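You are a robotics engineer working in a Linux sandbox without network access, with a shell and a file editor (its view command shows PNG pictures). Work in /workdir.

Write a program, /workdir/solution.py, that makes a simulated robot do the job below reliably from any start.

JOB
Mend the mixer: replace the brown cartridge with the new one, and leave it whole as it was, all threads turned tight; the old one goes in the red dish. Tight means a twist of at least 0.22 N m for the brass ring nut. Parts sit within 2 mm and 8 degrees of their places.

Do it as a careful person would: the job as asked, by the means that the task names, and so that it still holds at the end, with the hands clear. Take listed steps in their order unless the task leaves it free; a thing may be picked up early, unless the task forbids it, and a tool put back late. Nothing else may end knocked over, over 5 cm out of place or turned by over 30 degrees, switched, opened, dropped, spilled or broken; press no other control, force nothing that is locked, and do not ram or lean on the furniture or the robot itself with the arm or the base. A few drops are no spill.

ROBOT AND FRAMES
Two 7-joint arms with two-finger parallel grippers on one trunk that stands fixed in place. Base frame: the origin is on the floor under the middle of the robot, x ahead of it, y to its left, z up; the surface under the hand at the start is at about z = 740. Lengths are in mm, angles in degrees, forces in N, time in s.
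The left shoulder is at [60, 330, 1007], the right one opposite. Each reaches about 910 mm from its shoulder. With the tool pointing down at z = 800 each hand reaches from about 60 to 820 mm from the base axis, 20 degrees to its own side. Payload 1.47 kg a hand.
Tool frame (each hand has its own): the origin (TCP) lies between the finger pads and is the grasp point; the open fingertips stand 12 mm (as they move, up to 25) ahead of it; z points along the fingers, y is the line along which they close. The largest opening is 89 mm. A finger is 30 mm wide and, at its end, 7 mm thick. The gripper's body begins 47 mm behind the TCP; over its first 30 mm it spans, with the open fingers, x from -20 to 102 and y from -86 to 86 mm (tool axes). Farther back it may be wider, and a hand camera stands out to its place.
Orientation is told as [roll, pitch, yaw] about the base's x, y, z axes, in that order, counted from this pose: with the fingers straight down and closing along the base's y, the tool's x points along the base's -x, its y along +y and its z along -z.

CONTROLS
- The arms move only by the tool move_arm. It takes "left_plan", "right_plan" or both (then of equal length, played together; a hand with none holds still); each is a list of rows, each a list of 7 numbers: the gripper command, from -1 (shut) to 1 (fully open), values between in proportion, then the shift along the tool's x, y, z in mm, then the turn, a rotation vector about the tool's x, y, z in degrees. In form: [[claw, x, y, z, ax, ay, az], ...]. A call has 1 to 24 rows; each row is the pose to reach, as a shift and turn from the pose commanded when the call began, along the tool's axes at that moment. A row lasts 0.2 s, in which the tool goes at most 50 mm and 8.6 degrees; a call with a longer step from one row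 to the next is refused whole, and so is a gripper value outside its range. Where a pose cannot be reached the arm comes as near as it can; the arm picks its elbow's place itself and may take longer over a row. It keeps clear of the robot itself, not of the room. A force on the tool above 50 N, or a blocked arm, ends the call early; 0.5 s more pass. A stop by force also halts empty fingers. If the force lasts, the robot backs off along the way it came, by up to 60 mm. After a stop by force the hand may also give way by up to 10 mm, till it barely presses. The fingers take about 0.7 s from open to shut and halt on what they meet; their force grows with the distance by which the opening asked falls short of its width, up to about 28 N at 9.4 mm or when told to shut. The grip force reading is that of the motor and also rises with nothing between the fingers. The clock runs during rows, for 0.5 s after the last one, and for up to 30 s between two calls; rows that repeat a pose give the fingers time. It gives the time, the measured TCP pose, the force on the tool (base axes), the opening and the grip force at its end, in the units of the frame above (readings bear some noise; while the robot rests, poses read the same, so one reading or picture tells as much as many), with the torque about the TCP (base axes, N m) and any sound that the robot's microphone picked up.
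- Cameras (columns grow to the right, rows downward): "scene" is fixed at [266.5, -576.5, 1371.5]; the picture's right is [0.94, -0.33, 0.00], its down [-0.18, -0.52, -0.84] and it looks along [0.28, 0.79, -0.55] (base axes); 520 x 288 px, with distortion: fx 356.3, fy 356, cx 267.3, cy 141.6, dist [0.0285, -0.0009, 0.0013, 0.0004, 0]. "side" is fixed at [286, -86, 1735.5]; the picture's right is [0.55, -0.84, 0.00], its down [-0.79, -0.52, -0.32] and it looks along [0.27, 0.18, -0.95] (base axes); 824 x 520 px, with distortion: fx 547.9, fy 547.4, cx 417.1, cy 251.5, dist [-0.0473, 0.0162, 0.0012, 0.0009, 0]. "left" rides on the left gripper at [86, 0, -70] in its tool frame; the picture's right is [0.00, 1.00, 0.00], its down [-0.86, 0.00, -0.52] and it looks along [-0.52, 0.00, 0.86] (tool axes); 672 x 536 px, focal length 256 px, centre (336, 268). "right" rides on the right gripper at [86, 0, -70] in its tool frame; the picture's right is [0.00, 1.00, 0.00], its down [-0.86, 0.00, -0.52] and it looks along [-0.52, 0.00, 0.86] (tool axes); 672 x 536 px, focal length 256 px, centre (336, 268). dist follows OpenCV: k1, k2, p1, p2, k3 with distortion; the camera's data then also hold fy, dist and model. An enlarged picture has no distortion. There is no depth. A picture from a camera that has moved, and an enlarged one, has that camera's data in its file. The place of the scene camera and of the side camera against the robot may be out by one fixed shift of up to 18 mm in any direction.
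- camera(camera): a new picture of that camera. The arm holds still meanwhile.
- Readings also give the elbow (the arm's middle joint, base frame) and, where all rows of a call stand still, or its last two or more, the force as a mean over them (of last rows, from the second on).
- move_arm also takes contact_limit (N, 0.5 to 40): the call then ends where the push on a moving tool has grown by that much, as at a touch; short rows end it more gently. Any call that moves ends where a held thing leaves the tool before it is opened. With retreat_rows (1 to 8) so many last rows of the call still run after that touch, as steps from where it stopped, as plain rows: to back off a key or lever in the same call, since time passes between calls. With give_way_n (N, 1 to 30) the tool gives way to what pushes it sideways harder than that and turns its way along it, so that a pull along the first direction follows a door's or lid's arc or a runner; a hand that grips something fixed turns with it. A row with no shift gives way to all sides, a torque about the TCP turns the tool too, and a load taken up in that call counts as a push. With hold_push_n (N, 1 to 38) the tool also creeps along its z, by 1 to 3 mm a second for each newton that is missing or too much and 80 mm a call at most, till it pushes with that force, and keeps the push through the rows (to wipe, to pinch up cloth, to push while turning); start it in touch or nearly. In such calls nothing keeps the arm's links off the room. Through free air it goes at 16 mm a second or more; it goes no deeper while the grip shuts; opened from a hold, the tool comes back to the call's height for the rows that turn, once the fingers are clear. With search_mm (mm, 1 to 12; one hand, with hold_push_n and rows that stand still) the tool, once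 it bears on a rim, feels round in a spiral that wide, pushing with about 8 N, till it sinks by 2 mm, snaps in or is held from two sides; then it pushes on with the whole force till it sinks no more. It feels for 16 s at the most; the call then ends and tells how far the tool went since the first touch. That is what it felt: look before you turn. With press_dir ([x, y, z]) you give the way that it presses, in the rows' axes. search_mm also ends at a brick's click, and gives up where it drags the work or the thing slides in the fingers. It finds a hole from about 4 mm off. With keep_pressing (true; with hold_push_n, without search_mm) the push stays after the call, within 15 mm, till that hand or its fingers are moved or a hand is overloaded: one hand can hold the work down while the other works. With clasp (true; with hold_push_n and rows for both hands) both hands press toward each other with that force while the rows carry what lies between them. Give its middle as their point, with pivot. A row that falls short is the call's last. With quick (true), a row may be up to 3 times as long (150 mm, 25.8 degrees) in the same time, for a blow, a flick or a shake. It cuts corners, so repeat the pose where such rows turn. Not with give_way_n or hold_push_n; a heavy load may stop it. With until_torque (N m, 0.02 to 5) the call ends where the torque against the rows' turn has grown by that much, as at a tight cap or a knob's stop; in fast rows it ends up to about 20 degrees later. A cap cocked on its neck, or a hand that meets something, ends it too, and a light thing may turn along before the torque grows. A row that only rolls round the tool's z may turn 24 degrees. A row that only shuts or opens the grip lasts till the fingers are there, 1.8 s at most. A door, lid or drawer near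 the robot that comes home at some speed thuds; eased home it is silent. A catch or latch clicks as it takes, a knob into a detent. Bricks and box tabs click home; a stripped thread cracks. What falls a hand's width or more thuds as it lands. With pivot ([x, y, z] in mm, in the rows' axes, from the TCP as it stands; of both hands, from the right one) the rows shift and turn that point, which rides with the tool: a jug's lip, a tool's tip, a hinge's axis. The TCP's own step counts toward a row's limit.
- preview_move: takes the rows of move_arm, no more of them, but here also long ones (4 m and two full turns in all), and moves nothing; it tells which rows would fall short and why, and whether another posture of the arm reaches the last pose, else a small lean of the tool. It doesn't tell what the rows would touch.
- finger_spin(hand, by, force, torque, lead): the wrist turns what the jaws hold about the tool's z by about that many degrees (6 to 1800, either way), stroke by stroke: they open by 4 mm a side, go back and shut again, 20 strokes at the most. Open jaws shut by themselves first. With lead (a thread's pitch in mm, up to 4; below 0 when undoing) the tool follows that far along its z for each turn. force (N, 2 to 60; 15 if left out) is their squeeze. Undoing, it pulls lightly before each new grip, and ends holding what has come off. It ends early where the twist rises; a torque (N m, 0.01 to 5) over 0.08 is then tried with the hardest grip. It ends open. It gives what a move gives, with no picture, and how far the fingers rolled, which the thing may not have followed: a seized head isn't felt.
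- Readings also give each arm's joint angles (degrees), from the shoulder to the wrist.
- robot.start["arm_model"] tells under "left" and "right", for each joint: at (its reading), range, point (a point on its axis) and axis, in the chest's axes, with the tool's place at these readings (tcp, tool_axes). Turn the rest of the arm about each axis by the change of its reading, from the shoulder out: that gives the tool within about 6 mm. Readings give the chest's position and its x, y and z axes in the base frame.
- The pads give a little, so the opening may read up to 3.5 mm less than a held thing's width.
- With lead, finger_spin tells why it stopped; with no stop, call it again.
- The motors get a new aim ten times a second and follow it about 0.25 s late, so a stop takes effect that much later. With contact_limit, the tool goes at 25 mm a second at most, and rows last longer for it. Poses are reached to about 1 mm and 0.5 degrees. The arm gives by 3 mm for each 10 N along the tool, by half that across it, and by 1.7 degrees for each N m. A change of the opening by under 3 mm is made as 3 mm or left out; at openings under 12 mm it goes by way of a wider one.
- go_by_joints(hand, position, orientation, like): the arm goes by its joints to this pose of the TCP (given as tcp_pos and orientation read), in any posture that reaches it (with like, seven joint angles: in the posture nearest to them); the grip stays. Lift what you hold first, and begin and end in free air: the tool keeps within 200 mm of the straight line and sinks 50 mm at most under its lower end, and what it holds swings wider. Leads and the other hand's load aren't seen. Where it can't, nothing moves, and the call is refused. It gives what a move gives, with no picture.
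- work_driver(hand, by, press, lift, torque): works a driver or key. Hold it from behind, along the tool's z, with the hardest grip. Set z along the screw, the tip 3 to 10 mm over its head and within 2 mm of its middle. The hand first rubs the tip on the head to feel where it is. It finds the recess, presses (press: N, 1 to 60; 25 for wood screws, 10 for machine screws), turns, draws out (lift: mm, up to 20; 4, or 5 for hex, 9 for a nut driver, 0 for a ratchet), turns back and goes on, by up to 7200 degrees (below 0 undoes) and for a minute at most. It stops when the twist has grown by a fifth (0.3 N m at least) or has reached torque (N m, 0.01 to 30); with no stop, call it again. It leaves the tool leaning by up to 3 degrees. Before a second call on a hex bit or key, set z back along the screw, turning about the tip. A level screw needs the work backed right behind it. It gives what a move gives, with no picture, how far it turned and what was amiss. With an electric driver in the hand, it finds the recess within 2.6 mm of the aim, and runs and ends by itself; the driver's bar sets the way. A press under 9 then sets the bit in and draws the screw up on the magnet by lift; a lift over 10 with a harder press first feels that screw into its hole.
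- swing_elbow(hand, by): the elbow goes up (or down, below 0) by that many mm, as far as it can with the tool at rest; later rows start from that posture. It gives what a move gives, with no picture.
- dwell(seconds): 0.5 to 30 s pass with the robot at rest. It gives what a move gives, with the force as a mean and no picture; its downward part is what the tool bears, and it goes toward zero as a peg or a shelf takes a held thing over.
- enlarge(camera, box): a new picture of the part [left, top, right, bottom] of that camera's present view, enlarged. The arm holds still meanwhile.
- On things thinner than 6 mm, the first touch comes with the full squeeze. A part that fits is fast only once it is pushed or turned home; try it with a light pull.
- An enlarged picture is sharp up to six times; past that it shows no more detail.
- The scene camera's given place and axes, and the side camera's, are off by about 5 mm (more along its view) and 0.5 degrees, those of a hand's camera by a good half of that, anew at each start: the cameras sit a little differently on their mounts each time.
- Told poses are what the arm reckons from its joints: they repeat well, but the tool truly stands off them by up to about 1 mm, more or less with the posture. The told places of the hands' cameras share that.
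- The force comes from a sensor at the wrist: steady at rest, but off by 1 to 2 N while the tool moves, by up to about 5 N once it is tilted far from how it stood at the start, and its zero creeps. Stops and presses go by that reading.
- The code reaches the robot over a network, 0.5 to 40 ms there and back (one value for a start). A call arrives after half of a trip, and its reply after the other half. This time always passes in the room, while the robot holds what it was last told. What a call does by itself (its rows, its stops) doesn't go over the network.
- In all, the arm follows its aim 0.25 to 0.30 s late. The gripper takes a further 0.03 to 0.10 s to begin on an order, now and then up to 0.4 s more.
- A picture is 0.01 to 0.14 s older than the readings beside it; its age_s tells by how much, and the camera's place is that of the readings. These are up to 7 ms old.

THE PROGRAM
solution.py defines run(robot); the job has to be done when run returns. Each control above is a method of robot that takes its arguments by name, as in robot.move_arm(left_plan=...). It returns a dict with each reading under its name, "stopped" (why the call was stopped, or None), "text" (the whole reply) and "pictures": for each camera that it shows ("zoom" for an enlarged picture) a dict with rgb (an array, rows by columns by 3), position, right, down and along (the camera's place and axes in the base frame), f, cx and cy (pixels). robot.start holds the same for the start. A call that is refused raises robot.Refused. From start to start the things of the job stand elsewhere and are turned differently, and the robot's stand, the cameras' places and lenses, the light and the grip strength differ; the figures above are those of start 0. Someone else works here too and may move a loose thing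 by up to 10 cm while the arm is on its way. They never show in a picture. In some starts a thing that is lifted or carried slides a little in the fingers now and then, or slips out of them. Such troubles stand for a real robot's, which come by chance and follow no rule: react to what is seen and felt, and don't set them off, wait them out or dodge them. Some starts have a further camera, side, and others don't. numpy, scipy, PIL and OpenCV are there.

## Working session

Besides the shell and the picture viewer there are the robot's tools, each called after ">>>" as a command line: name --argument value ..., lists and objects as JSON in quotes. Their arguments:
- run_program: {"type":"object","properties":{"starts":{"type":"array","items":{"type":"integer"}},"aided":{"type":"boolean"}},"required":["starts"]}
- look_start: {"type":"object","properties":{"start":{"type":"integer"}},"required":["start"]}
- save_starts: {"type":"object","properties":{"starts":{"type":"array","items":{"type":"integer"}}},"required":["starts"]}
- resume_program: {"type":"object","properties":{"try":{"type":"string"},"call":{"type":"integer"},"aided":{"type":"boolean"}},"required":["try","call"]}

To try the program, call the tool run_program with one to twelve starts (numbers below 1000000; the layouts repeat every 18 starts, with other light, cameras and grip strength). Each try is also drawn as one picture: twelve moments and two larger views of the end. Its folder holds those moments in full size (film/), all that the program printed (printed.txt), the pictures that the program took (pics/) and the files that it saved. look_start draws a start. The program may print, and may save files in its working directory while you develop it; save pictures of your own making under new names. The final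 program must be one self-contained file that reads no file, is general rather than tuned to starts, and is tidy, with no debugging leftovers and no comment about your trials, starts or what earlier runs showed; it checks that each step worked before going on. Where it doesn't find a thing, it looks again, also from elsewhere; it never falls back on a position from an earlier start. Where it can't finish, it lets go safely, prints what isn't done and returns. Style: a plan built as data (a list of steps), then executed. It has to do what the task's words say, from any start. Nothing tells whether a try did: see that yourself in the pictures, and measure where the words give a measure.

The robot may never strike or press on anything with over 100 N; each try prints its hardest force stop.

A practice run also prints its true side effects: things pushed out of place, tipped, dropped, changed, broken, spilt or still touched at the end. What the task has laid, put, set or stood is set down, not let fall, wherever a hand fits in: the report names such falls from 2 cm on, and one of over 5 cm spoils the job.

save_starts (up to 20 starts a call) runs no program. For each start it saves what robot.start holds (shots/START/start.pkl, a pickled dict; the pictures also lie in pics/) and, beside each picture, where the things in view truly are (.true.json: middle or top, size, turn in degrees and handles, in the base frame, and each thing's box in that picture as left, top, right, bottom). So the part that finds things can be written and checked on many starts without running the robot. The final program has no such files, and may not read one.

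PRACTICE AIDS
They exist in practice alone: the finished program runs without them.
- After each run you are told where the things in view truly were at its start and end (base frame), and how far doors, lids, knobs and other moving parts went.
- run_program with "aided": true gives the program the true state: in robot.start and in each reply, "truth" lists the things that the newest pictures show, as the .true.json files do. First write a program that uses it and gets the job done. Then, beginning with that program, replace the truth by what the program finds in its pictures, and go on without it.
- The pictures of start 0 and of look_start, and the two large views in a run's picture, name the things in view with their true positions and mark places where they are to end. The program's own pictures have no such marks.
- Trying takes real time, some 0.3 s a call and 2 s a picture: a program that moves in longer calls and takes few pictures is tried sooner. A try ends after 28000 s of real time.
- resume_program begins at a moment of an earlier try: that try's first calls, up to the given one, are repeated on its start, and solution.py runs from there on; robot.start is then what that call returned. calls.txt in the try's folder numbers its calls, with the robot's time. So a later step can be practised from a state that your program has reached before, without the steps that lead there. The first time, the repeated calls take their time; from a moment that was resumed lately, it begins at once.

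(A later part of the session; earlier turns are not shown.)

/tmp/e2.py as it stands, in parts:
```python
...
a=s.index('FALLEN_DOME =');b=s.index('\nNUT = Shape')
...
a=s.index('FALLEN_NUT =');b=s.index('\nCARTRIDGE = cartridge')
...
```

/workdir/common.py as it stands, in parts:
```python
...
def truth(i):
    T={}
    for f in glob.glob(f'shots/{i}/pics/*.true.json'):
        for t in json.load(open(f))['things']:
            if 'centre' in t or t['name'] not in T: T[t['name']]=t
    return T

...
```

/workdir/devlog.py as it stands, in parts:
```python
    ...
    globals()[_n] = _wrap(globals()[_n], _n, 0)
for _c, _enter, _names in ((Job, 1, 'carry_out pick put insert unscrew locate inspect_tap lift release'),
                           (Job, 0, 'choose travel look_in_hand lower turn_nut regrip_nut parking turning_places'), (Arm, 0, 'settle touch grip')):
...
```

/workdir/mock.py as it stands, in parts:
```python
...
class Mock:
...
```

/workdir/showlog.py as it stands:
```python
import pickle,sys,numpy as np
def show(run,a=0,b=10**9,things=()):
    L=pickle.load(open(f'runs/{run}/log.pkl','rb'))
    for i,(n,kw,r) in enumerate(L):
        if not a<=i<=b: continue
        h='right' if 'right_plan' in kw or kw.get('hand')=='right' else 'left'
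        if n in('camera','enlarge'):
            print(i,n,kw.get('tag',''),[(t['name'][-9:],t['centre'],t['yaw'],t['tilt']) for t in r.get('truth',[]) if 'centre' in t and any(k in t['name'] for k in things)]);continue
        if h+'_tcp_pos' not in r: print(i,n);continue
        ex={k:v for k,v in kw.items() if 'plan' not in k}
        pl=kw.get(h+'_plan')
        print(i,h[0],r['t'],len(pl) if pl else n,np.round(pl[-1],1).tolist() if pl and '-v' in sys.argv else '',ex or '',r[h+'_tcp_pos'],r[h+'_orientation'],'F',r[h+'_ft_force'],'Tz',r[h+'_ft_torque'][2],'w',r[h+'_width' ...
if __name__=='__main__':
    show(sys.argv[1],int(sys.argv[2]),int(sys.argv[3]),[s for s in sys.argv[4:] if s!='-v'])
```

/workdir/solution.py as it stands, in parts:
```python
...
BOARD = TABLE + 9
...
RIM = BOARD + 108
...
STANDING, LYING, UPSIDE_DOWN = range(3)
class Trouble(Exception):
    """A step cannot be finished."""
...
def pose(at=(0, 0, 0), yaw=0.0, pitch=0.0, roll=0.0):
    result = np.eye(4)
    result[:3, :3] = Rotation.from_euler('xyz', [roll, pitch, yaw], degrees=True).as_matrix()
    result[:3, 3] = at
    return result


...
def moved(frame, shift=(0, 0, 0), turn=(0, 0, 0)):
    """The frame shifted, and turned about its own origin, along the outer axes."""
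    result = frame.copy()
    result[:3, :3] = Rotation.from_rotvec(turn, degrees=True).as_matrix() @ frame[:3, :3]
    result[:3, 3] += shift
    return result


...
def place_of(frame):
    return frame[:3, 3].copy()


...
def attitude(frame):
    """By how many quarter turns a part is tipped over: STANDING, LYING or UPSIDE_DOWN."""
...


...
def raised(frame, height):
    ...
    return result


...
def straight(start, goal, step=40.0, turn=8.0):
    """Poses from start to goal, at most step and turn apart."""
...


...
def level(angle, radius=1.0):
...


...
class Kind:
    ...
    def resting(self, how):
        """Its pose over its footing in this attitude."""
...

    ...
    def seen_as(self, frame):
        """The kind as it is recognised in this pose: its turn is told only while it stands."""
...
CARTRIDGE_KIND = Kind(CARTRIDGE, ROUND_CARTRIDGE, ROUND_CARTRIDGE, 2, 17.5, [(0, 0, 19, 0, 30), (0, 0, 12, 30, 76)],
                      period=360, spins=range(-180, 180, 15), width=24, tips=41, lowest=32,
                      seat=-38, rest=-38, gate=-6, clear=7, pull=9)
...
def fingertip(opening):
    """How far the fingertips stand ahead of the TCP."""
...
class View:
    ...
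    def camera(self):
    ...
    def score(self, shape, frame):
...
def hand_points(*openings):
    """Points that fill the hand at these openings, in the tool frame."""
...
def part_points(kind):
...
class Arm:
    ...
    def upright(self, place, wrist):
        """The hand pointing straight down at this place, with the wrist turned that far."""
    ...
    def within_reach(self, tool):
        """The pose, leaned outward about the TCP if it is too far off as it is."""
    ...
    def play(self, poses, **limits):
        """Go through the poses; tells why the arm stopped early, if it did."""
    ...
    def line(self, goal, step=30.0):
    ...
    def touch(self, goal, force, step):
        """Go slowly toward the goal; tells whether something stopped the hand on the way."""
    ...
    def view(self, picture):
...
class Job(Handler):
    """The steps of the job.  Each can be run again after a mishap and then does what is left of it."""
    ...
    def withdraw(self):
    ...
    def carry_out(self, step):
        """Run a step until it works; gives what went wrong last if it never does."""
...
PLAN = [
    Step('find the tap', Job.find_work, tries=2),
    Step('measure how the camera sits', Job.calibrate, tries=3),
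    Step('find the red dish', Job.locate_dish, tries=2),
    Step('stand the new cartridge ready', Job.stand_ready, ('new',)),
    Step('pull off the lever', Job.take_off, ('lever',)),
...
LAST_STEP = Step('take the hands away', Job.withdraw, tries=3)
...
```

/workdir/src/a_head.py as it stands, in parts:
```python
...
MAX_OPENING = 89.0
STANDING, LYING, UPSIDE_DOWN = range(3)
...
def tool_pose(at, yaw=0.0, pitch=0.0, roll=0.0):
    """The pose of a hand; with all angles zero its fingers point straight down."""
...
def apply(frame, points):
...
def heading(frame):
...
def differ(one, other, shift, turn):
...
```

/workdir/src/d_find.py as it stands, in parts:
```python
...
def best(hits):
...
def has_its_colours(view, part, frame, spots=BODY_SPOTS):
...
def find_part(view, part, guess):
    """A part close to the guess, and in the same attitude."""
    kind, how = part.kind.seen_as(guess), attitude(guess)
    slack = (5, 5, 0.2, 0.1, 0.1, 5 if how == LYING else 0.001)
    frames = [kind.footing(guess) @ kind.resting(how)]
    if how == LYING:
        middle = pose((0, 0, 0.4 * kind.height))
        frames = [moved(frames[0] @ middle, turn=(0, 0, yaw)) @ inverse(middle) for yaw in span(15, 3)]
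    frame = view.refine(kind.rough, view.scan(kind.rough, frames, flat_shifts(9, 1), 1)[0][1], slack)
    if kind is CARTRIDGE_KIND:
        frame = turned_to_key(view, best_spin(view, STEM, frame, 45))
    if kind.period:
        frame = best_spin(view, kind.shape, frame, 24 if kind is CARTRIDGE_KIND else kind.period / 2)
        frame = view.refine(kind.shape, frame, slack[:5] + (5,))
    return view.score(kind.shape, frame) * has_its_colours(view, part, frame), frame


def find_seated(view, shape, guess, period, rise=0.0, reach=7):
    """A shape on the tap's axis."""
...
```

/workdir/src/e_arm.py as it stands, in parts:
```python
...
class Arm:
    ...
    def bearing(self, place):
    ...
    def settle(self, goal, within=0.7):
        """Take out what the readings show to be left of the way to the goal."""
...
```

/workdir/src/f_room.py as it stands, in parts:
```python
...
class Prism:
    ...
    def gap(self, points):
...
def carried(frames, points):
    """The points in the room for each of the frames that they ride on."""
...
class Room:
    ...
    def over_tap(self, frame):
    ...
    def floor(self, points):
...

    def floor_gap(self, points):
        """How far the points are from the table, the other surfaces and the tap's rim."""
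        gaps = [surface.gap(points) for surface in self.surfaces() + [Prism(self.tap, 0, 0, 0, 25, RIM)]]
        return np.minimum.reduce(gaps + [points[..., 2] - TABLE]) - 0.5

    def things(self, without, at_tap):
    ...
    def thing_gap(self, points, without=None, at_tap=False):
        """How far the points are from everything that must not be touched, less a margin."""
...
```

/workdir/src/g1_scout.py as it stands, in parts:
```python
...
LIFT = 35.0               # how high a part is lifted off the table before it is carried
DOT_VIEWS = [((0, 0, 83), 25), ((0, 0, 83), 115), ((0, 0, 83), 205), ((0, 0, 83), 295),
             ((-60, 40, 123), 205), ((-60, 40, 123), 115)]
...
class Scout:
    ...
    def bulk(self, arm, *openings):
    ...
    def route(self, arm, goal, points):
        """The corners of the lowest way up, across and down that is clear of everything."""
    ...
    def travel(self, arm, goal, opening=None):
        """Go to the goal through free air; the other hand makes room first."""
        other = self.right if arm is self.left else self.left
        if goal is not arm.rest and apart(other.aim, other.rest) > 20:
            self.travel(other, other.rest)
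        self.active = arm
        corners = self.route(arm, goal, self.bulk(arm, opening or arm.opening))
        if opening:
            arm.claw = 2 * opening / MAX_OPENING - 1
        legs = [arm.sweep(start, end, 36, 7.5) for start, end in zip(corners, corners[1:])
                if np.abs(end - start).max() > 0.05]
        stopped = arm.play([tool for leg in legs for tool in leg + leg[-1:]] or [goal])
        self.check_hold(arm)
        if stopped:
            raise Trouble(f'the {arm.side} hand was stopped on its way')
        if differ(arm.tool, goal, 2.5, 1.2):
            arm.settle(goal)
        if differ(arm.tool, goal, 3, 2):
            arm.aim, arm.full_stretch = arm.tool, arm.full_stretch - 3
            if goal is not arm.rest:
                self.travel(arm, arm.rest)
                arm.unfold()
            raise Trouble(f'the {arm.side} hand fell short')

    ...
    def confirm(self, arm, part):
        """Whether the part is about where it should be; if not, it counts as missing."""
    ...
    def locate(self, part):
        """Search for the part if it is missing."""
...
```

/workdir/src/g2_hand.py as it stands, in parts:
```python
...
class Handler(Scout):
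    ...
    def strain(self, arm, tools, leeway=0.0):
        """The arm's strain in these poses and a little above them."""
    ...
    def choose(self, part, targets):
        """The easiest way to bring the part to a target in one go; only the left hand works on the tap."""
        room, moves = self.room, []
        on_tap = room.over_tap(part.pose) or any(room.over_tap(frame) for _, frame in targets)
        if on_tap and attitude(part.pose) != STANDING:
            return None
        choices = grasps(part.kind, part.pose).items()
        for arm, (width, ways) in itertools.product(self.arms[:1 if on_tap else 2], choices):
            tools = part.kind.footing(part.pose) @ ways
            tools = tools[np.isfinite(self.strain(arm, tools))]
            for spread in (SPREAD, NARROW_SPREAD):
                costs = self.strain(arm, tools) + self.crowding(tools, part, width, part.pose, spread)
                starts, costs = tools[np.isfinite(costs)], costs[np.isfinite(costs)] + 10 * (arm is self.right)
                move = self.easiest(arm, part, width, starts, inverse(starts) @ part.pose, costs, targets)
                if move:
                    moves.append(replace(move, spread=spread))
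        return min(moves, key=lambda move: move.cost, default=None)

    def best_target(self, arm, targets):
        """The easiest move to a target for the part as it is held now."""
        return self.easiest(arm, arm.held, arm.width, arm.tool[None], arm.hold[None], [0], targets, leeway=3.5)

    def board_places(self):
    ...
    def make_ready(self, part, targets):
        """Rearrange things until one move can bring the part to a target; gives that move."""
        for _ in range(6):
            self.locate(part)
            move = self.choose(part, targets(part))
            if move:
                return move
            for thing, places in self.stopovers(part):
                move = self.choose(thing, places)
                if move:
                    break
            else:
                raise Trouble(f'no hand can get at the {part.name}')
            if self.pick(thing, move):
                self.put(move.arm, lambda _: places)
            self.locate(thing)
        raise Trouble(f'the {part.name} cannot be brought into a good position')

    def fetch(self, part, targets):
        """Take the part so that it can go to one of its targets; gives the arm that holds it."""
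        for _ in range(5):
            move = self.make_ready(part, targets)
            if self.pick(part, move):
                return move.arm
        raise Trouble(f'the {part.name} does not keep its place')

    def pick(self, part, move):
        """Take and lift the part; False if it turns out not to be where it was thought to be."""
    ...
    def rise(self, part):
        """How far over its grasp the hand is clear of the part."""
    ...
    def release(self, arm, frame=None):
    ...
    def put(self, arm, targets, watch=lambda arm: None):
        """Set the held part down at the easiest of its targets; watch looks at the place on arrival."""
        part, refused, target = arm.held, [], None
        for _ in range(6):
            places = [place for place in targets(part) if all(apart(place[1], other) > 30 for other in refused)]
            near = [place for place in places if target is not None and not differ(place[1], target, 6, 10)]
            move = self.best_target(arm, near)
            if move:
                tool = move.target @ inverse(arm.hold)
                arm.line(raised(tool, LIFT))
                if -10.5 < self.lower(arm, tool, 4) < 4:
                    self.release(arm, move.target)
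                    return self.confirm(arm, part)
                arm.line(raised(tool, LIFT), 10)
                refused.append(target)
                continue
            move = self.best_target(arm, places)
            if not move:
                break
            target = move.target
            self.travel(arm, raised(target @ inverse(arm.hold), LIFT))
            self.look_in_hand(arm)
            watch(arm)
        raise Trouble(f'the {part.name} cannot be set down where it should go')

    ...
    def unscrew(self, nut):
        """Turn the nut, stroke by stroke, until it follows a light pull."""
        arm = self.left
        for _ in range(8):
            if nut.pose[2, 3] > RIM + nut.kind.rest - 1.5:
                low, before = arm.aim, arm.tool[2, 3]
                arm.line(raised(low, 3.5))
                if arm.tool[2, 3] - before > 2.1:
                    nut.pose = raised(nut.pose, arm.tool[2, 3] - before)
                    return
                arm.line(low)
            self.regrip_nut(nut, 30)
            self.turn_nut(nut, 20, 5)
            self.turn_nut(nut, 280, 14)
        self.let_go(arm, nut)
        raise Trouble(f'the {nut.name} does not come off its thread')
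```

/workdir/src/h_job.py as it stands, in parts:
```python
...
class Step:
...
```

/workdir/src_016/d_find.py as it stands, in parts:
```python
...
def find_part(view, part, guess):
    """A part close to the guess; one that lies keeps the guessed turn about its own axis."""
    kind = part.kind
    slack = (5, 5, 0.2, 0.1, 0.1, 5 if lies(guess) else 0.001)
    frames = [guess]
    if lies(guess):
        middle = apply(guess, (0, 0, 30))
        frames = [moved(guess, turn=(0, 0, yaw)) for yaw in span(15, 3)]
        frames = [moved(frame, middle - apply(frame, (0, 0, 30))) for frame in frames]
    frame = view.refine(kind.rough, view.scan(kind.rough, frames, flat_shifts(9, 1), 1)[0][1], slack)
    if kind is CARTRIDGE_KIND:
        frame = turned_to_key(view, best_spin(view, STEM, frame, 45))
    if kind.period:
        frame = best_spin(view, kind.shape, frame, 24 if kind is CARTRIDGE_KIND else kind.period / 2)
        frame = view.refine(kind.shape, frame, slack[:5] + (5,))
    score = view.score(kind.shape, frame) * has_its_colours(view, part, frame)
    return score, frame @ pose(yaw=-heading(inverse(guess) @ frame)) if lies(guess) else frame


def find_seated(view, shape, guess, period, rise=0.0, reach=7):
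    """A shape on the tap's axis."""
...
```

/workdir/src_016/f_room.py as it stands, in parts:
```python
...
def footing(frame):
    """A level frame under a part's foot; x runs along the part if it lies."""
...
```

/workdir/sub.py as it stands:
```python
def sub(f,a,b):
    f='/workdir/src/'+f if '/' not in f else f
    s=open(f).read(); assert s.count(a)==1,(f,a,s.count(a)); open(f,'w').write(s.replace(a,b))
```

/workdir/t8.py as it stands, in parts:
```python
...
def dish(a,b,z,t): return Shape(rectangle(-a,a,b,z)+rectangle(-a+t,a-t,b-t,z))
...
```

```bash
cd /workdir; python - <<'E'
from sub import sub
sub('d_find.py','''    kind, how = part.kind.seen_as(guess), attitude(guess)
    slack''','''    kind, how = part.kind if part.kind is CARTRIDGE_KIND else part.kind.seen_as(guess), attitude(guess)
    slack''')
sub('d_find.py','''    return view.score(kind.shape, frame) * has_its_colours(view, part, frame), frame


def find_seated''','''    score = view.score(kind.shape, frame) * has_its_colours(view, part, frame)
    return score, kind.footing(frame) @ kind.resting(how)


def find_seated''')
sub('f_room.py','''    def floor_gap(self, points):''','''    def settled(self, kind, frame):
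        """The pose in which a part comes to rest when it is let go in this one."""
        foot = kind.footing(frame)
        return raised(foot, self.floor(place_of(foot)) - foot[2, 3]) @ kind.resting(attitude(frame))

    def floor_gap(self, points):''')
sub('g2_hand.py','self.release(arm, move.target)','self.release(arm, self.room.settled(part.kind, move.target))')
sub('g2_hand.py','''                if move:
                    break
            else:
                raise Trouble(f'no hand can get at the {part.name}')
            if self.pick(thing, move):
                self.put(move.arm, lambda _: places)
            self.locate(thing)
''','''                if move:
                    if self.pick(thing, move):
                        self.put(move.arm, lambda _: places)
                    self.locate(thing)
                    break
            else:
                self.slide_out(part)
''')
sub('g2_hand.py','''    def fetch(self, part, targets):''','''    def slide_out(self, part):
        """Where no finger fits in beside a low part, draw it into the open by pressing on its top."""
        arm, room, start = self.left, self.room, part.pose
        points = part_points(part.kind)
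        ways = []
        for shift in level(np.arange(0, 360, 15), 30):
            track = carried(np.array([moved(start, shift * share) for share in (0, 0.2, 0.5, 1)]), points)
            gaps = room.thing_gap(track * (1, 1, 0) + (0, 0, BOARD), part).min(-1)
            if (np.diff(gaps) > 0).all() and np.ptp(room.floor(track)) == 0:
                ways.append((gaps[-1], shift))
        top = place_of(start) + (0, 0, part.kind.height + fingertip(0))
        tools = np.array([arm.within_reach(arm.upright(top, wrist)) for wrist in range(30, 331, 30)])
        tools = tools[np.isfinite(arm.strain(tools, 3)) & (room.gaps(raised(tools, 3), hand_points(0), part) > -2)]
        if part.kind is CARTRIDGE_KIND or attitude(start) != STANDING or not ways or not len(tools):
            raise Trouble(f'no hand can get at the {part.name}')
        self.travel(arm, raised(tools[0], 30), 0)
        arm.touch(raised(tools[0], -4), 3, 2.5)
        arm.line(moved(arm.aim, best(ways)[1]), 4)
        arm.line(raised(arm.aim, 30))
        part.pose, part.last_place = None, place_of(start)

    def fetch(self, part, targets):''')
sub('g1_scout.py','''        corners = self.route(arm, goal, self.bulk(arm, opening or arm.opening))
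        if opening:
''','''        corners = self.route(arm, goal, self.bulk(arm, arm.opening if opening is None else opening))
        if opening is not None:
''')
E
cat > mkresume.py <<'E'
# mkresume.py RUN STEP "name=pose(...)" ... : dev build that carries on with a recorded room
import sys,re,os
run,step=sys.argv[1:3];T=open(f'runs/{run}/trace.txt').read()
last=lambda p:re.findall(p,T)[-1]
mount=eval(last(r'fit_mount.*-> \(P(\[.*?\])'));tap=eval(last(r'find_on_tap.*-> \(0\.[6-9]\d, P(\[.*?\])'));dish=eval(last(r'find_dish.*-> \(0\.[6-9]\d, P(\[.*?\])'));board=eval(last(r'find_board.*-> \(0\.[6-9]\d, P(\[.*?\])'))
os.system('./build.sh dev')
extra=''.join(f"    R.parts['{a.split('=',1)[0]}'].pose = {a.split('=',1)[1]}\n" for a in sys.argv[3:] if '=' in a)
open('solution.py','a').write(f'''
def _run(robot):
    robot.start = dict(robot.start, pictures={{s: robot.camera(camera=s)['pictures'][s] for s in ('left', 'right')}})
    job = Job(robot); R = job.room
    job.left.mount = pose({mount[:3]}, pitch=-{mount[4]}) @ pose(yaw={mount[3]})
    R.tap = pose(({tap[0]}, {tap[1]}, RIM), 180); R.dish = pose({dish[:3]}, {dish[3]}); R.board = pose({board[:3]}, {board[3]})
    on = lambda k: raised(R.tap, R.parts[k].kind.seat)
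{extra}    job.withdraw()
    for step in PLAN[{step}:]:
        if job.carry_out(step): break
    job.carry_out(LAST_STEP)
''')
E
grep -n "find_part(old\|find_dish" runs/018_start17/trace.txt | tail -3 | cut -c1-200; sed -n 322,327p runs/018_start17/calls.txt
python mkresume.py 018_start17 11 "new=on('new')" "nut=on('nut')" "dome=on('dome')" "lever=pose((732.6,233.4,749),-164.7)" "old=pose((625,-71,753),180)"; python t33.py 018_start35 018_start17
```

```text
271: 179  326.5     find_part(old cartridge, P[626.5, -71.5, 753.0, -179.9, 0.0]) -> (0.77, P[625.9, -71.8, 752.9, -179.9, 0.1])
277: 181  329.4   find_dish(P[655.4, 139.4, 749.0, -180.0, 0.0]) -> (0.84, P[622.0, -74.9, 749.0, 179.9, 0.0])
278: 182  329.4   find_part(old cartridge, P[625.9, -71.8, 752.9, -179.9, 0.1]) -> (0.72, P[626.0, -71.7, 752.9, -179.1, 0.1])
322 567.6 s move_arm
323 567.6 s enlarge
324 570.9 s move_arm
325 570.9 s camera
326 572.1 s enlarge
327 575.3 s move_arm
1839 solution.py
018_start35 0.63>0.65(0.9,-0.2) 0.20>0.18(4.6,-6.9) 0.31>0.35(0.9,-0.0) 0.21>0.17(1.1,-0.1) 0.31>0.28(0.9,-0.2) 0.68>0.73(0.6,-0.3) 0.60>0.72(0.5,0.6) 0.67>0.71(0.7,-0.4) 0.63>0.69(0.5,-0.0) 0.59>0.64(0.9,0.3) 0.60>0.63(1.0,0.1) 0.73>0.78(0.5,-0.2) 0.38>0.57(0.3,1.2) 0.65>0.72(1.0,0.1) 0.34>0.35(0.9,-0.3) 0.22>0.23(1.9,-3.5) 0.21>0.22(9.3,14.9) 0.24>0.17(0.7,0.2) 0.65>0.69(0.9,-0.1) 0.50>0.66(0.9,0.2) 0.65>0.71(1.0,0.1) 0.59>0.64(0.6,0.1) 0.56>0.64(0.3,-0.1)
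018_start17 0.69>0.75(0.7,-0.3) 0.21>0.18(5.7,1.5) 0.34>0.38(0.5,0.3) 0.30>0.29(1.6,-2.1) 0.00>0.14(0.9,-0.5) 0.72>0.76(0.5,-0.4) 0.58>0.70(0.7,0.4) 0.70>0.77(0.5,-0.3) 0.61>0.67(0.4,-0.1) 0.60>0.67(0.2,0.1) 0.58>0.67(0.3,0.1) 0.69>0.74(0.3,-0.2) 0.66>0.71(0.2,0.1)
```

>>> resume_program --try "018_start17" --call 324

```text
start 17: the program ran to its end; ended at 1487 s after 348 calls; force stops 0; side effects: none; picture: runs/019_start17/film.png
truly, at the start (base frame, mm): new cartridge middle [806.0, 39.0, 758.0], turned -109.0 degrees; chrome dome cover middle [677.0, 140.0, 867.0], turned -90.0 degrees; chrome mixer lever middle [646.0, 140.0, 891.0], turned -90.0 degrees; red dish top [625.0, -72.0, 753.0], turned -90.0 degrees
truly, at the end (base frame, mm): new cartridge middle [677.0, 140.0, 857.0], turned -91.0 degrees; brass ring nut middle [678.0, 140.0, 860.0], turned -103.0 degrees; chrome dome cover middle [678.0, 140.0, 867.0], turned -90.0 degrees; chrome mixer lever middle [702.0, 226.0, 762.0], turned -75.0 degrees; brown cartridge middle [626.0, -71.0, 791.0], turned -89.0 degrees; red dish top [626.0, -72.0, 753.0], turned -90.0 degrees
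snap the lever on: the lever cannot be brought into a good position
snap the lever on: the lever cannot be brought into a good position
snap the lever on: the lever cannot be brought into a good position
snap the lever on: the lever cannot be brought into a good position
snap the lever on: the lever cannot be brought into a good position
snap the lever on: the lever cannot be brought into a good position
```

```bash
cd /workdir; sed -n 1,40p runs/019_start17/trace.txt | cut -c1-220; python showlog.py 019_start17 8 16 | cut -c1-260
```

```text
   3  575.8 travel(left, T[329.9, 330.0, 1097.0, 30.0, 0.0, 0.0], 89.00) -> None at T[329.6, 329.9, 1098.1, 30.0, 0.2, 0.1] w 88.4 F [0.5, -0.1, 0.4] tw 0.01 
   4  577.5 travel(right, T[329.9, -330.0, 1097.0, -30.0, 0.0, 0.0], 89.00) -> None at T[329.8, -330.3, 1097.1, -30.1, 0.1, 0.0] w 88.9 F [-0.4, -0.4, -0.1] tw 0.01 
   4  577.5 carry_out(snap the lever on)
   4  577.5   locate(lever)
   4  577.5   inspect_tap()
   5  582.5     travel(left, T[677.6, 139.3, 940.0, 7.8, 0.0, 0.0], 89.00) -> None at T[677.4, 139.9, 939.3, 7.9, 0.4, 0.2] w 88.4 F [0.5, -0.2, 0.3] tw 0.00 
   6  582.5     find_flat(BLOCK, P[677.6, 139.3, 857.0, 180.0, 0.0], 12, 6) -> (0.85, P[677.3, 139.3, 857.0, 179.6, 0.0])
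   7  582.5     find_on_tap(dome, P[677.3, 139.3, 857.0, 179.6, 0.0]) -> (0.82, P[678.0, 139.0, 857.0, 179.6, 0.0])
   7  582.5   = inspect_tap -> 
   7  582.5   locate(lever)
   7  582.5   choose(lever, list1) -> None
   7  582.5   parking(lever) -> list300
   7  582.5   choose(lever, list300) -> None
   9  591.2   travel(left, T[732.6, 233.4, 830.4, -158.2, 0.0, 0.0], 0) -> None at T[731.7, 234.1, 829.7, -158.0, -0.2, -0.2] w 0.0 F [0.3, 0.2, 0.4] tw 0.02 
  10  594.7   touch(left, T[732.6, 233.4, 796.4, -158.2, 0.0, 0.0], 3, 2.50) -> True at T[731.7, 234.5, 799.6, -158.0, -0.2, -0.2] w 0.0 F [0.3, -0.2, 1.2] tw 0.02 
  12  598.3   locate(lever)
  14  606.8     travel(left, T[732.6, 233.4, 959.0, 21.8, 0.0, 0.0], 89.00) -> None at T[733.1, 233.2, 958.7, 21.6, 0.0, -0.2] w 88.9 F [0.4, 0.2, 0.8] tw 0.01 
  15  606.8     candidates(lever, 0, [732.6, 233.4, 769.0]) -> list5
  16  606.8     find_part(lever, P[732.6, 233.4, 749.0, 179.6, 0.0]) -> (0.77, P[732.6, 233.1, 749.2, -165.0, 0.0])
  16  606.8   choose(lever, list1) -> None
  16  606.8   parking(lever) -> list300
  16  606.8   choose(lever, list300) -> None
  18  616.8   travel(left, T[732.6, 233.1, 830.6, -158.2, 0.0, 0.0], 0) -> None at T[732.3, 232.7, 830.5, -158.3, -0.1, 0.2] w 0.0 F [0.3, -0.1, 0.5] tw 0.00 
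  19  620.3   touch(left, T[732.6, 233.1, 796.6, -158.2, 0.0, 0.0], 3, 2.50) -> True at T[732.6, 232.6, 799.3, -158.3, 0.0, 0.2] w 0.0 F [0.3, 0.3, 1.2] tw 0.00 
  21  623.9   locate(lever)
  23  632.4     travel(left, T[732.6, 233.1, 959.0, 21.8, 0.0, 0.0], 89.00) -> None at T[733.3, 232.3, 958.8, 21.9, -0.1, 0.1] w 88.9 F [0.3, 0.0, 0.3] tw 0.01 
  24  632.4     candidates(lever, 0, [732.6, 233.1, 769.0]) -> list5
  25  632.4     find_part(lever, P[732.6, 233.1, 749.0, 179.6, 0.0]) -> (0.77, P[733.1, 233.3, 749.2, -165.0, 0.0])
  25  632.4   choose(lever, list1) -> None
  25  632.4   parking(lever) -> list300
  25  632.4   choose(lever, list300) -> None
  27  642.7   travel(left, T[733.1, 233.3, 830.6, -158.2, 0.0, 0.0], 0) -> None at T[732.2, 233.1, 830.5, -158.0, 0.2, -0.3] w 0.0 F [0.4, 0.0, 0.6] tw 0.00 
  28  646.4   touch(left, T[733.1, 233.3, 796.6, -158.2, 0.0, 0.0], 3, 2.50) -> True at T[733.0, 232.9, 799.5, -158.0, 0.2, -0.3] w 0.0 F [0.1, 0.2, 1.5] tw 0.01 
  30  649.4   locate(lever)
  32  657.1     travel(left, T[733.1, 233.3, 959.0, 21.8, 0.0, 0.0], 89.00) -> None at T[733.4, 233.9, 958.7, 21.6, 0.0, -0.2] w 88.9 F [0.4, 0.0, 0.6] tw 0.00 
  33  657.1     candidates(lever, 0, [733.1, 233.3, 769.0]) -> list5
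  34  657.1     find_part(lever, P[733.1, 233.3, 749.0, 179.6, 0.0]) -> (0.77, P[732.6, 233.0, 749.2, -165.0, 0.0])
  34  657.1   choose(lever, list1) -> None
  34  657.1   parking(lever) -> list300
  34  657.1   choose(lever, list300) -> None
8 l 588.3 21   [720.4, 212.0, 939.5] [0.0, -0.2, 157.2] F [0.3, -0.1, 0.5] Tz 0.01 w 0.0  
9 l 591.2 12   [731.7, 234.1, 829.7] [-0.2, -0.2, -158.0] F [0.3, 0.2, 0.4] Tz 0.02 w 0.0  
10 l 594.7 14  {'contact_limit': 3} [731.7, 234.5, 799.6] [-0.2, -0.2, -158.0] F [0.3, -0.2, 1.2] Tz 0.02 w 0.0 STOP the force on the tool change 
11 l 596.8 8   [731.5, 264.1, 799.4] [-0.1, -0.1, -158.0] F [0.5, -0.2, 0.4] Tz 0.01 w 0.0  
12 l 598.3 1   [731.7, 263.8, 828.1] [-0.2, -0.2, -158.0] F [0.6, 0.2, 0.4] Tz 0.02 w 0.0  
13 l 604.4 24   [732.2, 242.8, 959.4] [-0.1, 0.1, 77.3] F [0.5, -0.1, 0.3] Tz 0.01 w 88.9  
14 l 606.8 9   [733.1, 233.2, 958.7] [-0.2, 0.0, 21.6] F [0.4, 0.2, 0.8] Tz 0.01 w 88.9  
15 camera  []
16 enlarge  []
```

```bash
cd /workdir; python - <<'E'
from sub import sub
sub('g2_hand.py','''        arm.line(moved(arm.aim, best(ways)[1]), 4)
        arm.line(raised(arm.aim, 30))
''','''        arm.play([arm.aim] * 3 + straight(arm.aim, moved(arm.aim, best(ways)[1]), 3), hold_push_n=5)
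        arm.aim = arm.tool
        arm.line(raised(arm.aim, 30))
''')
E
python mkresume.py 018_start17 11 "new=on('new')" "nut=on('nut')" "dome=on('dome')" "lever=pose((732.6,233.4,749),-164.7)" "old=pose((625,-71,753),180)"; sed -i 's/if job.carry_out(step): break/step.tries = 1\n        if job.carry_out(step): break/' solution.py; tail -8 solution.py
```

```text
1840 solution.py
    R.parts['dome'].pose = on('dome')
    R.parts['lever'].pose = pose((732.6,233.4,749),-164.7)
    R.parts['old'].pose = pose((625,-71,753),180)
    job.withdraw()
    for step in PLAN[11:]:
        step.tries = 1
        if job.carry_out(step): break
    job.carry_out(LAST_STEP)
```

>>> resume_program --try "018_start17" --call 324

```text
start 17: the program ran to its end; ended at 739 s after 64 calls; force stops 0; side effects: none; picture: runs/020_start17/film.png
truly, at the start (base frame, mm): new cartridge middle [806.0, 39.0, 758.0], turned -109.0 degrees; chrome dome cover middle [677.0, 140.0, 867.0], turned -90.0 degrees; chrome mixer lever middle [646.0, 140.0, 891.0], turned -90.0 degrees; red dish top [625.0, -72.0, 753.0], turned -90.0 degrees
truly, at the end (base frame, mm): new cartridge middle [677.0, 140.0, 857.0], turned -91.0 degrees; brass ring nut middle [678.0, 140.0, 860.0], turned -103.0 degrees; chrome dome cover middle [678.0, 140.0, 867.0], turned -90.0 degrees; chrome mixer lever middle [698.0, 241.0, 762.0], turned -86.0 degrees; brown cartridge middle [625.0, -71.0, 791.0], turned -89.0 degrees; red dish top [626.0, -72.0, 753.0], turned -90.0 degrees
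snap the lever on: the lever cannot be brought into a good position
```

```bash
cd /workdir; grep "find_part\|touch" runs/020_start17/trace.txt | cut -c1-220; python showlog.py 020_start17 9 13 | cut -c1-260;python showlog.py 020_start17 19 22 | cut -c1-260; python -c "
import pickle
L=pickle.load(open('runs/020_start17/log.pkl','rb'));print(L[11][2]['text'])"
```

```text
  10  594.4   touch(left, T[732.6, 233.4, 796.4, -158.2, 0.0, 0.0], 3, 2.50) -> True at T[732.1, 233.8, 799.5, -158.2, -0.1, -0.1] w 0.0 F [0.0, 0.1, 1.4] tw 0.01 
  16  607.6     find_part(lever, P[732.6, 233.4, 749.0, 179.7, 0.0]) -> (0.77, P[732.4, 234.6, 749.2, -166.7, 0.0])
  19  620.3   touch(left, T[732.4, 234.6, 796.6, -158.1, 0.0, 0.0], 3, 2.50) -> False at T[732.9, 234.0, 799.5, -158.2, -0.1, 0.2] w 0.0 F [0.4, 0.3, 3.1] tw 0.01 
  25  632.2     find_part(lever, P[732.4, 236.6, 749.0, 179.7, 0.0]) -> (0.76, P[732.0, 238.0, 749.2, -169.3, 0.0])
  28  645.2   touch(left, T[732.0, 238.0, 796.6, -157.8, 0.0, 0.0], 3, 2.50) -> True at T[732.0, 237.9, 799.5, -157.9, 0.1, -0.1] w 0.0 F [-0.1, 0.3, 1.6] tw 0.00 
  34  656.6     find_part(lever, P[730.0, 240.0, 749.0, 179.7, 0.0]) -> (0.76, P[730.8, 239.2, 749.1, -170.9, 0.0])
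  39  671.4   touch(left, T[730.8, 239.2, 796.5, -157.7, 0.0, 0.0], 3, 2.50) -> True at T[731.2, 239.3, 799.7, -157.6, 0.2, 0.0] w 0.0 F [0.0, 0.1, 1.2] tw 0.01 
  45  683.1     find_part(lever, P[730.8, 239.2, 749.0, 179.7, 0.0]) -> (0.76, P[730.8, 240.5, 749.1, -171.8, 0.0])
  48  696.5   touch(left, T[730.8, 240.5, 796.5, -157.6, 0.0, 0.0], 3, 2.50) -> True at T[730.8, 239.6, 799.5, -157.8, 0.0, 0.1] w 0.0 F [0.3, 0.4, 1.4] tw 0.01 
  56  711.2     find_part(lever, P[728.8, 240.5, 749.0, 179.7, 0.0]) -> (0.77, P[730.1, 241.2, 749.1, -174.4, 0.0])
  59  724.3   touch(left, T[730.1, 241.2, 796.5, -157.5, 0.0, 0.0], 3, 2.50) -> True at T[729.9, 240.7, 799.6, -157.4, -0.2, -0.2] w 0.0 F [0.0, 0.1, 1.3] tw 0.01 
9 l 590.9 12   [731.7, 234.1, 829.6] [-0.1, -0.2, -158.2] F [0.2, 0.0, 0.7] Tz 0.01 w 0.0  
10 l 594.4 14  {'contact_limit': 3} [732.1, 233.8, 799.5] [-0.1, -0.1, -158.2] F [0.0, 0.1, 1.4] Tz 0.01 w 0.0 STOP the force on the tool change 
11 l 597.5 13  {'hold_push_n': 5} [731.4, 264.9, 796.7] [-0.2, -0.2, -158.1] F [0.5, 0.0, 0.6] Tz 0.01 w 0.0  
12 l 599.0 1   [731.6, 264.1, 826.9] [-0.1, -0.1, -158.2] F [0.6, 0.0, 0.6] Tz 0.01 w 0.0  
13 l 605.2 24   [732.4, 242.5, 959.9] [0.0, -0.1, 77.3] F [0.3, 0.1, 0.5] Tz 0.01 w 88.9  
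19 l 620.3 14  {'contact_limit': 3} [732.9, 234.0, 799.5] [0.2, -0.1, -158.2] F [0.4, 0.3, 3.1] Tz 0.01 w 0.0  
20 l 623.4 13  {'hold_push_n': 5} [732.6, 264.2, 799.3] [0.2, -0.3, -158.1] F [-0.8, -0.7, 5.7] Tz 0.01 w 0.0  
21 l 624.3 1   [732.7, 263.6, 828.3] [0.2, -0.1, -158.2] F [0.9, 0.0, 1.3] Tz 0.01 w 0.0  
22 l 629.8 24   [731.8, 242.4, 957.7] [-0.1, -0.2, 77.1] F [0.4, 0.2, 0.6] Tz 0.01 w 88.9  
t: 597.5
left_tcp_pos: [731.4, 264.9, 796.7]
left_orientation: [-0.2, -0.2, -158.1]
left_ft_force: [0.5, 0.0, 0.6]
left_ft_torque: [-0.02, 0.07, 0.01]
left_width: 0.0
left_grip_force: 20.6
left_joint angles: [13.4, 52.9, -12.8, 67.3, 11.5, 61.3, 21.8]
left_elbow: [320.0, 280.0, 1142.8]
right_tcp_pos: [329.8, -330.3, 1097.1]
right_orientation: [0.0, 0.1, -30.1]
right_ft_force: [-0.5, -0.4, -0.2]
right_ft_torque: [0.06, -0.09, -0.01]
right_width: 88.9
right_grip_force: 0.2
right_joint angles: [4.3, -40.1, -2.8, 129.8, -1.7, 90.3, -147.7]
right_elbow: [-88.1, -343.8, 1265.1]
left joints allow a turn about the tool's z of: [220.0, -170.0]
chest position: [-0.1, 0.0, 1007.0]
chest axes: [[1.0, 0.0, 0.0], [0.0, 1.0, 0.0], [0.0, 0.0, 1.0]]
```

```bash
cd /workdir; python - <<'E'
import re
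s=open('src/g2_hand.py').read()
a=s.index('    def slide_out(self, part):');b=s.index('    def fetch(self, part, targets):')
s=s[:a]+'''    def shoves(self, part):
        """Ways to push an upright part toward the open with one finger, as (merit, (arm, hand's start and end))."""
        room, kind, foot = self.room, part.kind, place_of(part.kind.footing(part.pose))
        points = hand_points(MAX_OPENING)
        for yaw in range(0, 360, 10):
            shifts = np.outer((0, 0.3, 0.6, 1), level(yaw, SHOVE))
            track = apply(part.pose, part_points(kind)) + shifts[:, None]
            gaps = room.thing_gap(track * (1, 1, 0) + (0, 0, BOARD), part).min(-1)
            if np.diff(gaps).min() < 0 or np.ptp(room.floor(foot + 1.4 * shifts)) > 0:
                continue
            finger = pose(foot + level(yaw, -kind.radius - 3.5) + (0, 0, 11), yaw)
            for arm, spin, aside, lean in itertools.product(self.arms, (90, -90), (-10, 0, 10), (0, 6, 12)):
                start = (moved(finger, turn=level(arm.bearing(foot) - 90, lean))
                         @ tool_pose((MAX_OPENING / 2, aside, fingertip(MAX_OPENING)), spin))
                tools = np.array([start, moved(start, shifts[-1])])
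                clear = min(room.gaps(tools[:1], points)[0], room.gaps(tools[1:], points, part)[0], -1.5)
                if clear > -3.5 and np.isfinite(self.strain(arm, tools)).all():
                    yield gaps[-1] + 5 * clear - 0.2 * (lean + abs(aside)), (arm, tools)

    def shove(self, part):
        """Push a part out of a place where the jaws do not fit round it."""
        _, way = best(self.shoves(part) if attitude(part.pose) != LYING else [])
        if way is None or self.room.over_tap(part.pose):
            raise Trouble(f'no hand can get at the {part.name}')
        (arm, (start, end)), thought, rise = way, part.pose, self.rise(part)
        self.travel(arm, raised(start, rise), MAX_OPENING)
        if self.confirm(arm, part) and not differ(thought, part.pose, 4, 9):
            arm.settle(moved(raised(start, rise), place_of(part.pose - thought)))
            if not arm.touch(raised(arm.aim, -rise), 4, 4):
                arm.touch(moved(arm.aim, place_of(end - start)), 6, 4)
            arm.line(raised(arm.aim, rise))
            part.pose = None

'''+s[b:]
s=s.replace('self.slide_out(part)','self.shove(part)')
open('src/g2_hand.py','w').write(s)
from sub import sub
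sub('g1_scout.py','''        corners = self.route(arm, goal, self.bulk(arm, arm.opening if opening is None else opening))
        if opening is not None:
''','''        corners = self.route(arm, goal, self.bulk(arm, opening or arm.opening))
        if opening:
''')
sub('g1_scout.py','''DOT_VIEWS =''','''SHOVE = 30.0              # how far a part is pushed out of a tight place
DOT_VIEWS =''')
sub('g2_hand.py','        for _ in range(6):\n            self.locate(part)','        for _ in range(8):\n            self.locate(part)')
E
sed -i "s/'carry_out pick put/'carry_out shove pick put/" devlog.py
sed -i 's/^        if job.carry_out(step): break/        step.tries = 2\n        if job.carry_out(step): break/' mkresume.py
cat > fuzz3.py <<'E'
# parked parts moved by up to 100 mm, with no margin to other things; mock pushes them when shoved
exec(open('mock.py').read().split("if __name__")[0])
import io,contextlib
def shift_it(job,part):
    R=job.room;K=part.kind;rng=RNG;old=part.pose;part.pose=None;bestf=None
    for _ in range(3000):
        f=moved(old,level(rng.uniform(0,360),rng.uniform(30,100)),(0,0,rng.uniform(-20,20)))
        if (R.floor(place_of(f)+level(np.arange(0,360,45),K.radius*.7))!=BOARD).any(): continue
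        P=apply(f,part_points(K))*(1,1,0)+(0,0,BOARD);g=min(t.gap(P).min() for t in R.things(part,False))
        if g>0 and (bestf is None or g<bestf[0]): bestf=(g,f)
        if 0<g<TIGHT_GAP: break
    g,f=bestf;M.P[part.name]=f;part.pose=old
    INFO.append((part.name,'gap %.0f'%g,np.round(place_of(f)-place_of(R.tap))[:2].tolist(),round(heading(f))))
_shove=Job.shove
def shove(job,part):
    _,way=best(job.shoves(part));_shove(job,part)
    if part.pose is None and way:
        d=place_of(way[1][1]-way[1][0])*26/30;M.P[part.name]=moved(M.P[part.name],d);INFO.append(('shove',way[0].side,np.round(d[:2]).tolist()))
Job.shove=shove
EXTRA=Step('shift',shift_it,('dome',));BASE=list(PLAN)
def trial(seed):
    global M,RNG,INFO,TIGHT_GAP
    RNG=rng=np.random.default_rng(seed);st=int(rng.choice([0,1,2,3,5,6,7,9,10,11,12,13,14,15,16]));T=common.truth(st);INFO=[];TIGHT_GAP=rng.choice([3,12])
    EXTRA.parts=(['lever','dome','lever','nut'][seed%4],);at={'lever':11,'dome':10,'nut':9}[EXTRA.parts[0]]
    PLAN[:]=BASE[:at]+[EXTRA]+BASE[at:]
    d=T.get('red dish');dish=pose((*(d.get('centre') or d['top'])[:2],BOARD),d['yaw']+90)
    M=Mock(st,dish=dish);os.makedirs(f'/tmp/fz{seed}',exist_ok=True);os.chdir(f'/tmp/fz{seed}');o=io.StringIO();t0=time.time()
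    try:
        with contextlib.redirect_stdout(o): run(M)
    finally: os.chdir('/workdir')
    L=o.getvalue().strip().split('\n')
    print(seed,'st',st,np.round(M.tap[:2,3]),*INFO,'t %.0f cpu %.0f picks %d'%(M.t,time.time()-t0,M.picks),M.notes[:1],'OK' if L[-1].startswith('The mixer') else 'FAIL',set(L[:-1]) or '',flush=True)
for seed in eval(sys.argv[1]): trial(seed)
E
(OMP_NUM_THREADS=1 timeout 560 python fuzz3.py "range(0,32,2)" > /tmp/f1.txt 2>&1 &  OMP_NUM_THREADS=1 timeout 560 python fuzz3.py "range(1,24,2)" > /tmp/f2.txt 2>&1; wait); cat /tmp/f1.txt /tmp/f2.txt | cut -c1-330
python mkresume.py 018_start17 11 "new=on('new')" "nut=on('nut')" "dome=on('dome')" "lever=pose((732.6,233.4,749),-164.7)" "old=pose((625,-71,753),180)"
```

```text
0 st 14 [627.  90.] ('lever', 'gap 36', [32.0, 129.0], -162) t 478 cpu 9 picks 7 [] OK 
2 st 14 [627.  90.] ('lever', 'gap 37', [38.0, 130.0], -162) t 477 cpu 10 picks 7 [] OK 
4 st 12 [627. -10.] ('lever', 'gap 37', [67.0, 127.0], -165) t 509 cpu 13 picks 8 [] OK 
6 st 7 [527. 190.] ('lever', 'gap 6', [43.0, 88.0], 168) ('shove', 'left', [-20.0, 17.0]) t 465 cpu 14 picks 7 [] OK 
8 st 12 [627. -10.] ('lever', 'gap 36', [23.0, 131.0], -160) t 508 cpu 13 picks 8 [] OK 
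10 st 13 [627.  90.] ('lever', 'gap 2', [-45.0, 87.0], -163) ('shove', 'left', [-23.0, 13.0]) t 472 cpu 14 picks 7 [] OK 
12 st 11 [627.  40.] ('lever', 'gap 3', [17.0, 89.0], -168) ('shove', 'left', [-20.0, 17.0]) t 516 cpu 14 picks 8 [] OK 
14 st 2 [577.  90.] ('lever', 'gap 9', [46.0, 91.0], 169) ('shove', 'left', [-17.0, 20.0]) t 466 cpu 9 picks 7 [] OK 
16 st 10 [627. 190.] ('lever', 'gap 10', [-2.0, 112.0], -155) ('shove', 'left', [0.0, 26.0]) t 439 cpu 9 picks 6 [] OK 
18 st 15 [677. 140.] ('lever', 'gap 3', [5.0, 85.0], 179) ('shove', 'left', [-23.0, 13.0]) ('shove', 'left', [0.0, 26.0]) t 497 cpu 17 picks 7 [] OK 
20 st 15 [677. 140.] ('lever', 'gap 0', [18.0, 90.0], -165) ('shove', 'left', [-20.0, 17.0]) ('shove', 'left', [0.0, 26.0]) t 476 cpu 18 picks 7 [] OK 
22 st 13 [627.  90.] ('lever', 'gap 1', [-74.0, 83.0], -161) ('shove', 'left', [-24.0, 9.0]) ('shove', 'left', [-17.0, 20.0]) t 493 cpu 17 picks 7 [] OK 
24 st 6 [677. 140.] ('lever', 'gap 1', [-44.0, 83.0], 175) t 426 cpu 45 picks 6 [] FAIL {'snap the lever on: no hand can get at the lever'}
26 st 14 [627.  90.] ('lever', 'gap 37', [40.0, 131.0], -162) t 478 cpu 7 picks 7 [] OK 
28 st 11 [627.  40.] ('lever', 'gap 2', [16.0, 85.0], -176) ('shove', 'left', [-23.0, 13.0]) ('shove', 'left', [0.0, 26.0]) t 499 cpu 17 picks 7 [] OK 
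30 st 1 [677.  40.] ('lever', 'gap 2', [64.0, 113.0], -147) t 532 cpu 11 picks 9 [] OK 
1 st 9 [627.  90.] ('dome', 'gap 4', [-10.0, 208.0], -171) t 448 cpu 8 picks 7 [] OK 
3 st 14 [627.  90.] ('ring nut', 'gap 2', [-49.0, 243.0], -67) t 483 cpu 8 picks 7 [] OK 
5 st 12 [627. -10.] ('dome', 'gap 3', [26.0, 87.0], 177) t 524 cpu 11 picks 8 [] OK 
7 st 16 [577. 140.] ('ring nut', 'gap 4', [-13.0, 209.0], -65) t 445 cpu 8 picks 7 [] OK 
9 st 7 [527. 190.] ('dome', 'gap 7', [-64.0, 173.0], -168) t 418 cpu 8 picks 6 [] OK 
11 st 2 [577.  90.] ('ring nut', 'gap 0', [-57.0, 229.0], -66) t 416 cpu 7 picks 6 [] OK 
13 st 15 [677. 140.] ('dome', 'gap 4', [-64.0, -171.0], 166) t 436 cpu 9 picks 7 [] OK 
15 st 15 [677. 140.] ('ring nut', 'gap 10', [4.0, 228.0], -46) t 449 cpu 9 picks 7 [] OK 
17 st 13 [627.  90.] ('dome', 'gap 7', [-28.0, 225.0], -163) t 449 cpu 10 picks 7 [] OK 
19 st 10 [627. 190.] ('ring nut', 'gap 2', [-16.0, 82.0], -57) t 432 cpu 7 picks 6 [] OK 
21 st 5 [527.  40.] ('dome', 'gap 5', [-4.0, 191.0], -177) t 415 cpu 7 picks 6 [] OK 
23 st 0 [577.  90.] ('ring nut', 'gap 8', [2.0, 219.0], -54) t 423 cpu 5 picks 6 [] OK 
1852 solution.py
```

>>> resume_program --try "018_start17" --call 324

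```text
start 17: the program ran to its end; ended at 682 s after 74 calls; force stops 0; side effects: none; picture: runs/021_start17/film.png
truly, at the start (base frame, mm): new cartridge middle [806.0, 39.0, 758.0], turned -109.0 degrees; chrome dome cover middle [677.0, 140.0, 867.0], turned -90.0 degrees; chrome mixer lever middle [646.0, 140.0, 891.0], turned -90.0 degrees; red dish top [625.0, -72.0, 753.0], turned -90.0 degrees
truly, at the end (base frame, mm): new cartridge middle [677.0, 139.0, 857.0], turned -91.0 degrees; brass ring nut middle [678.0, 140.0, 860.0], turned -103.0 degrees; chrome dome cover middle [678.0, 140.0, 867.0], turned -90.0 degrees; chrome mixer lever middle [647.0, 140.0, 891.0], turned -91.0 degrees; brown cartridge middle [625.0, -71.0, 791.0], turned -89.0 degrees; red dish top [625.0, -72.0, 753.0], turned -90.0 degrees
```

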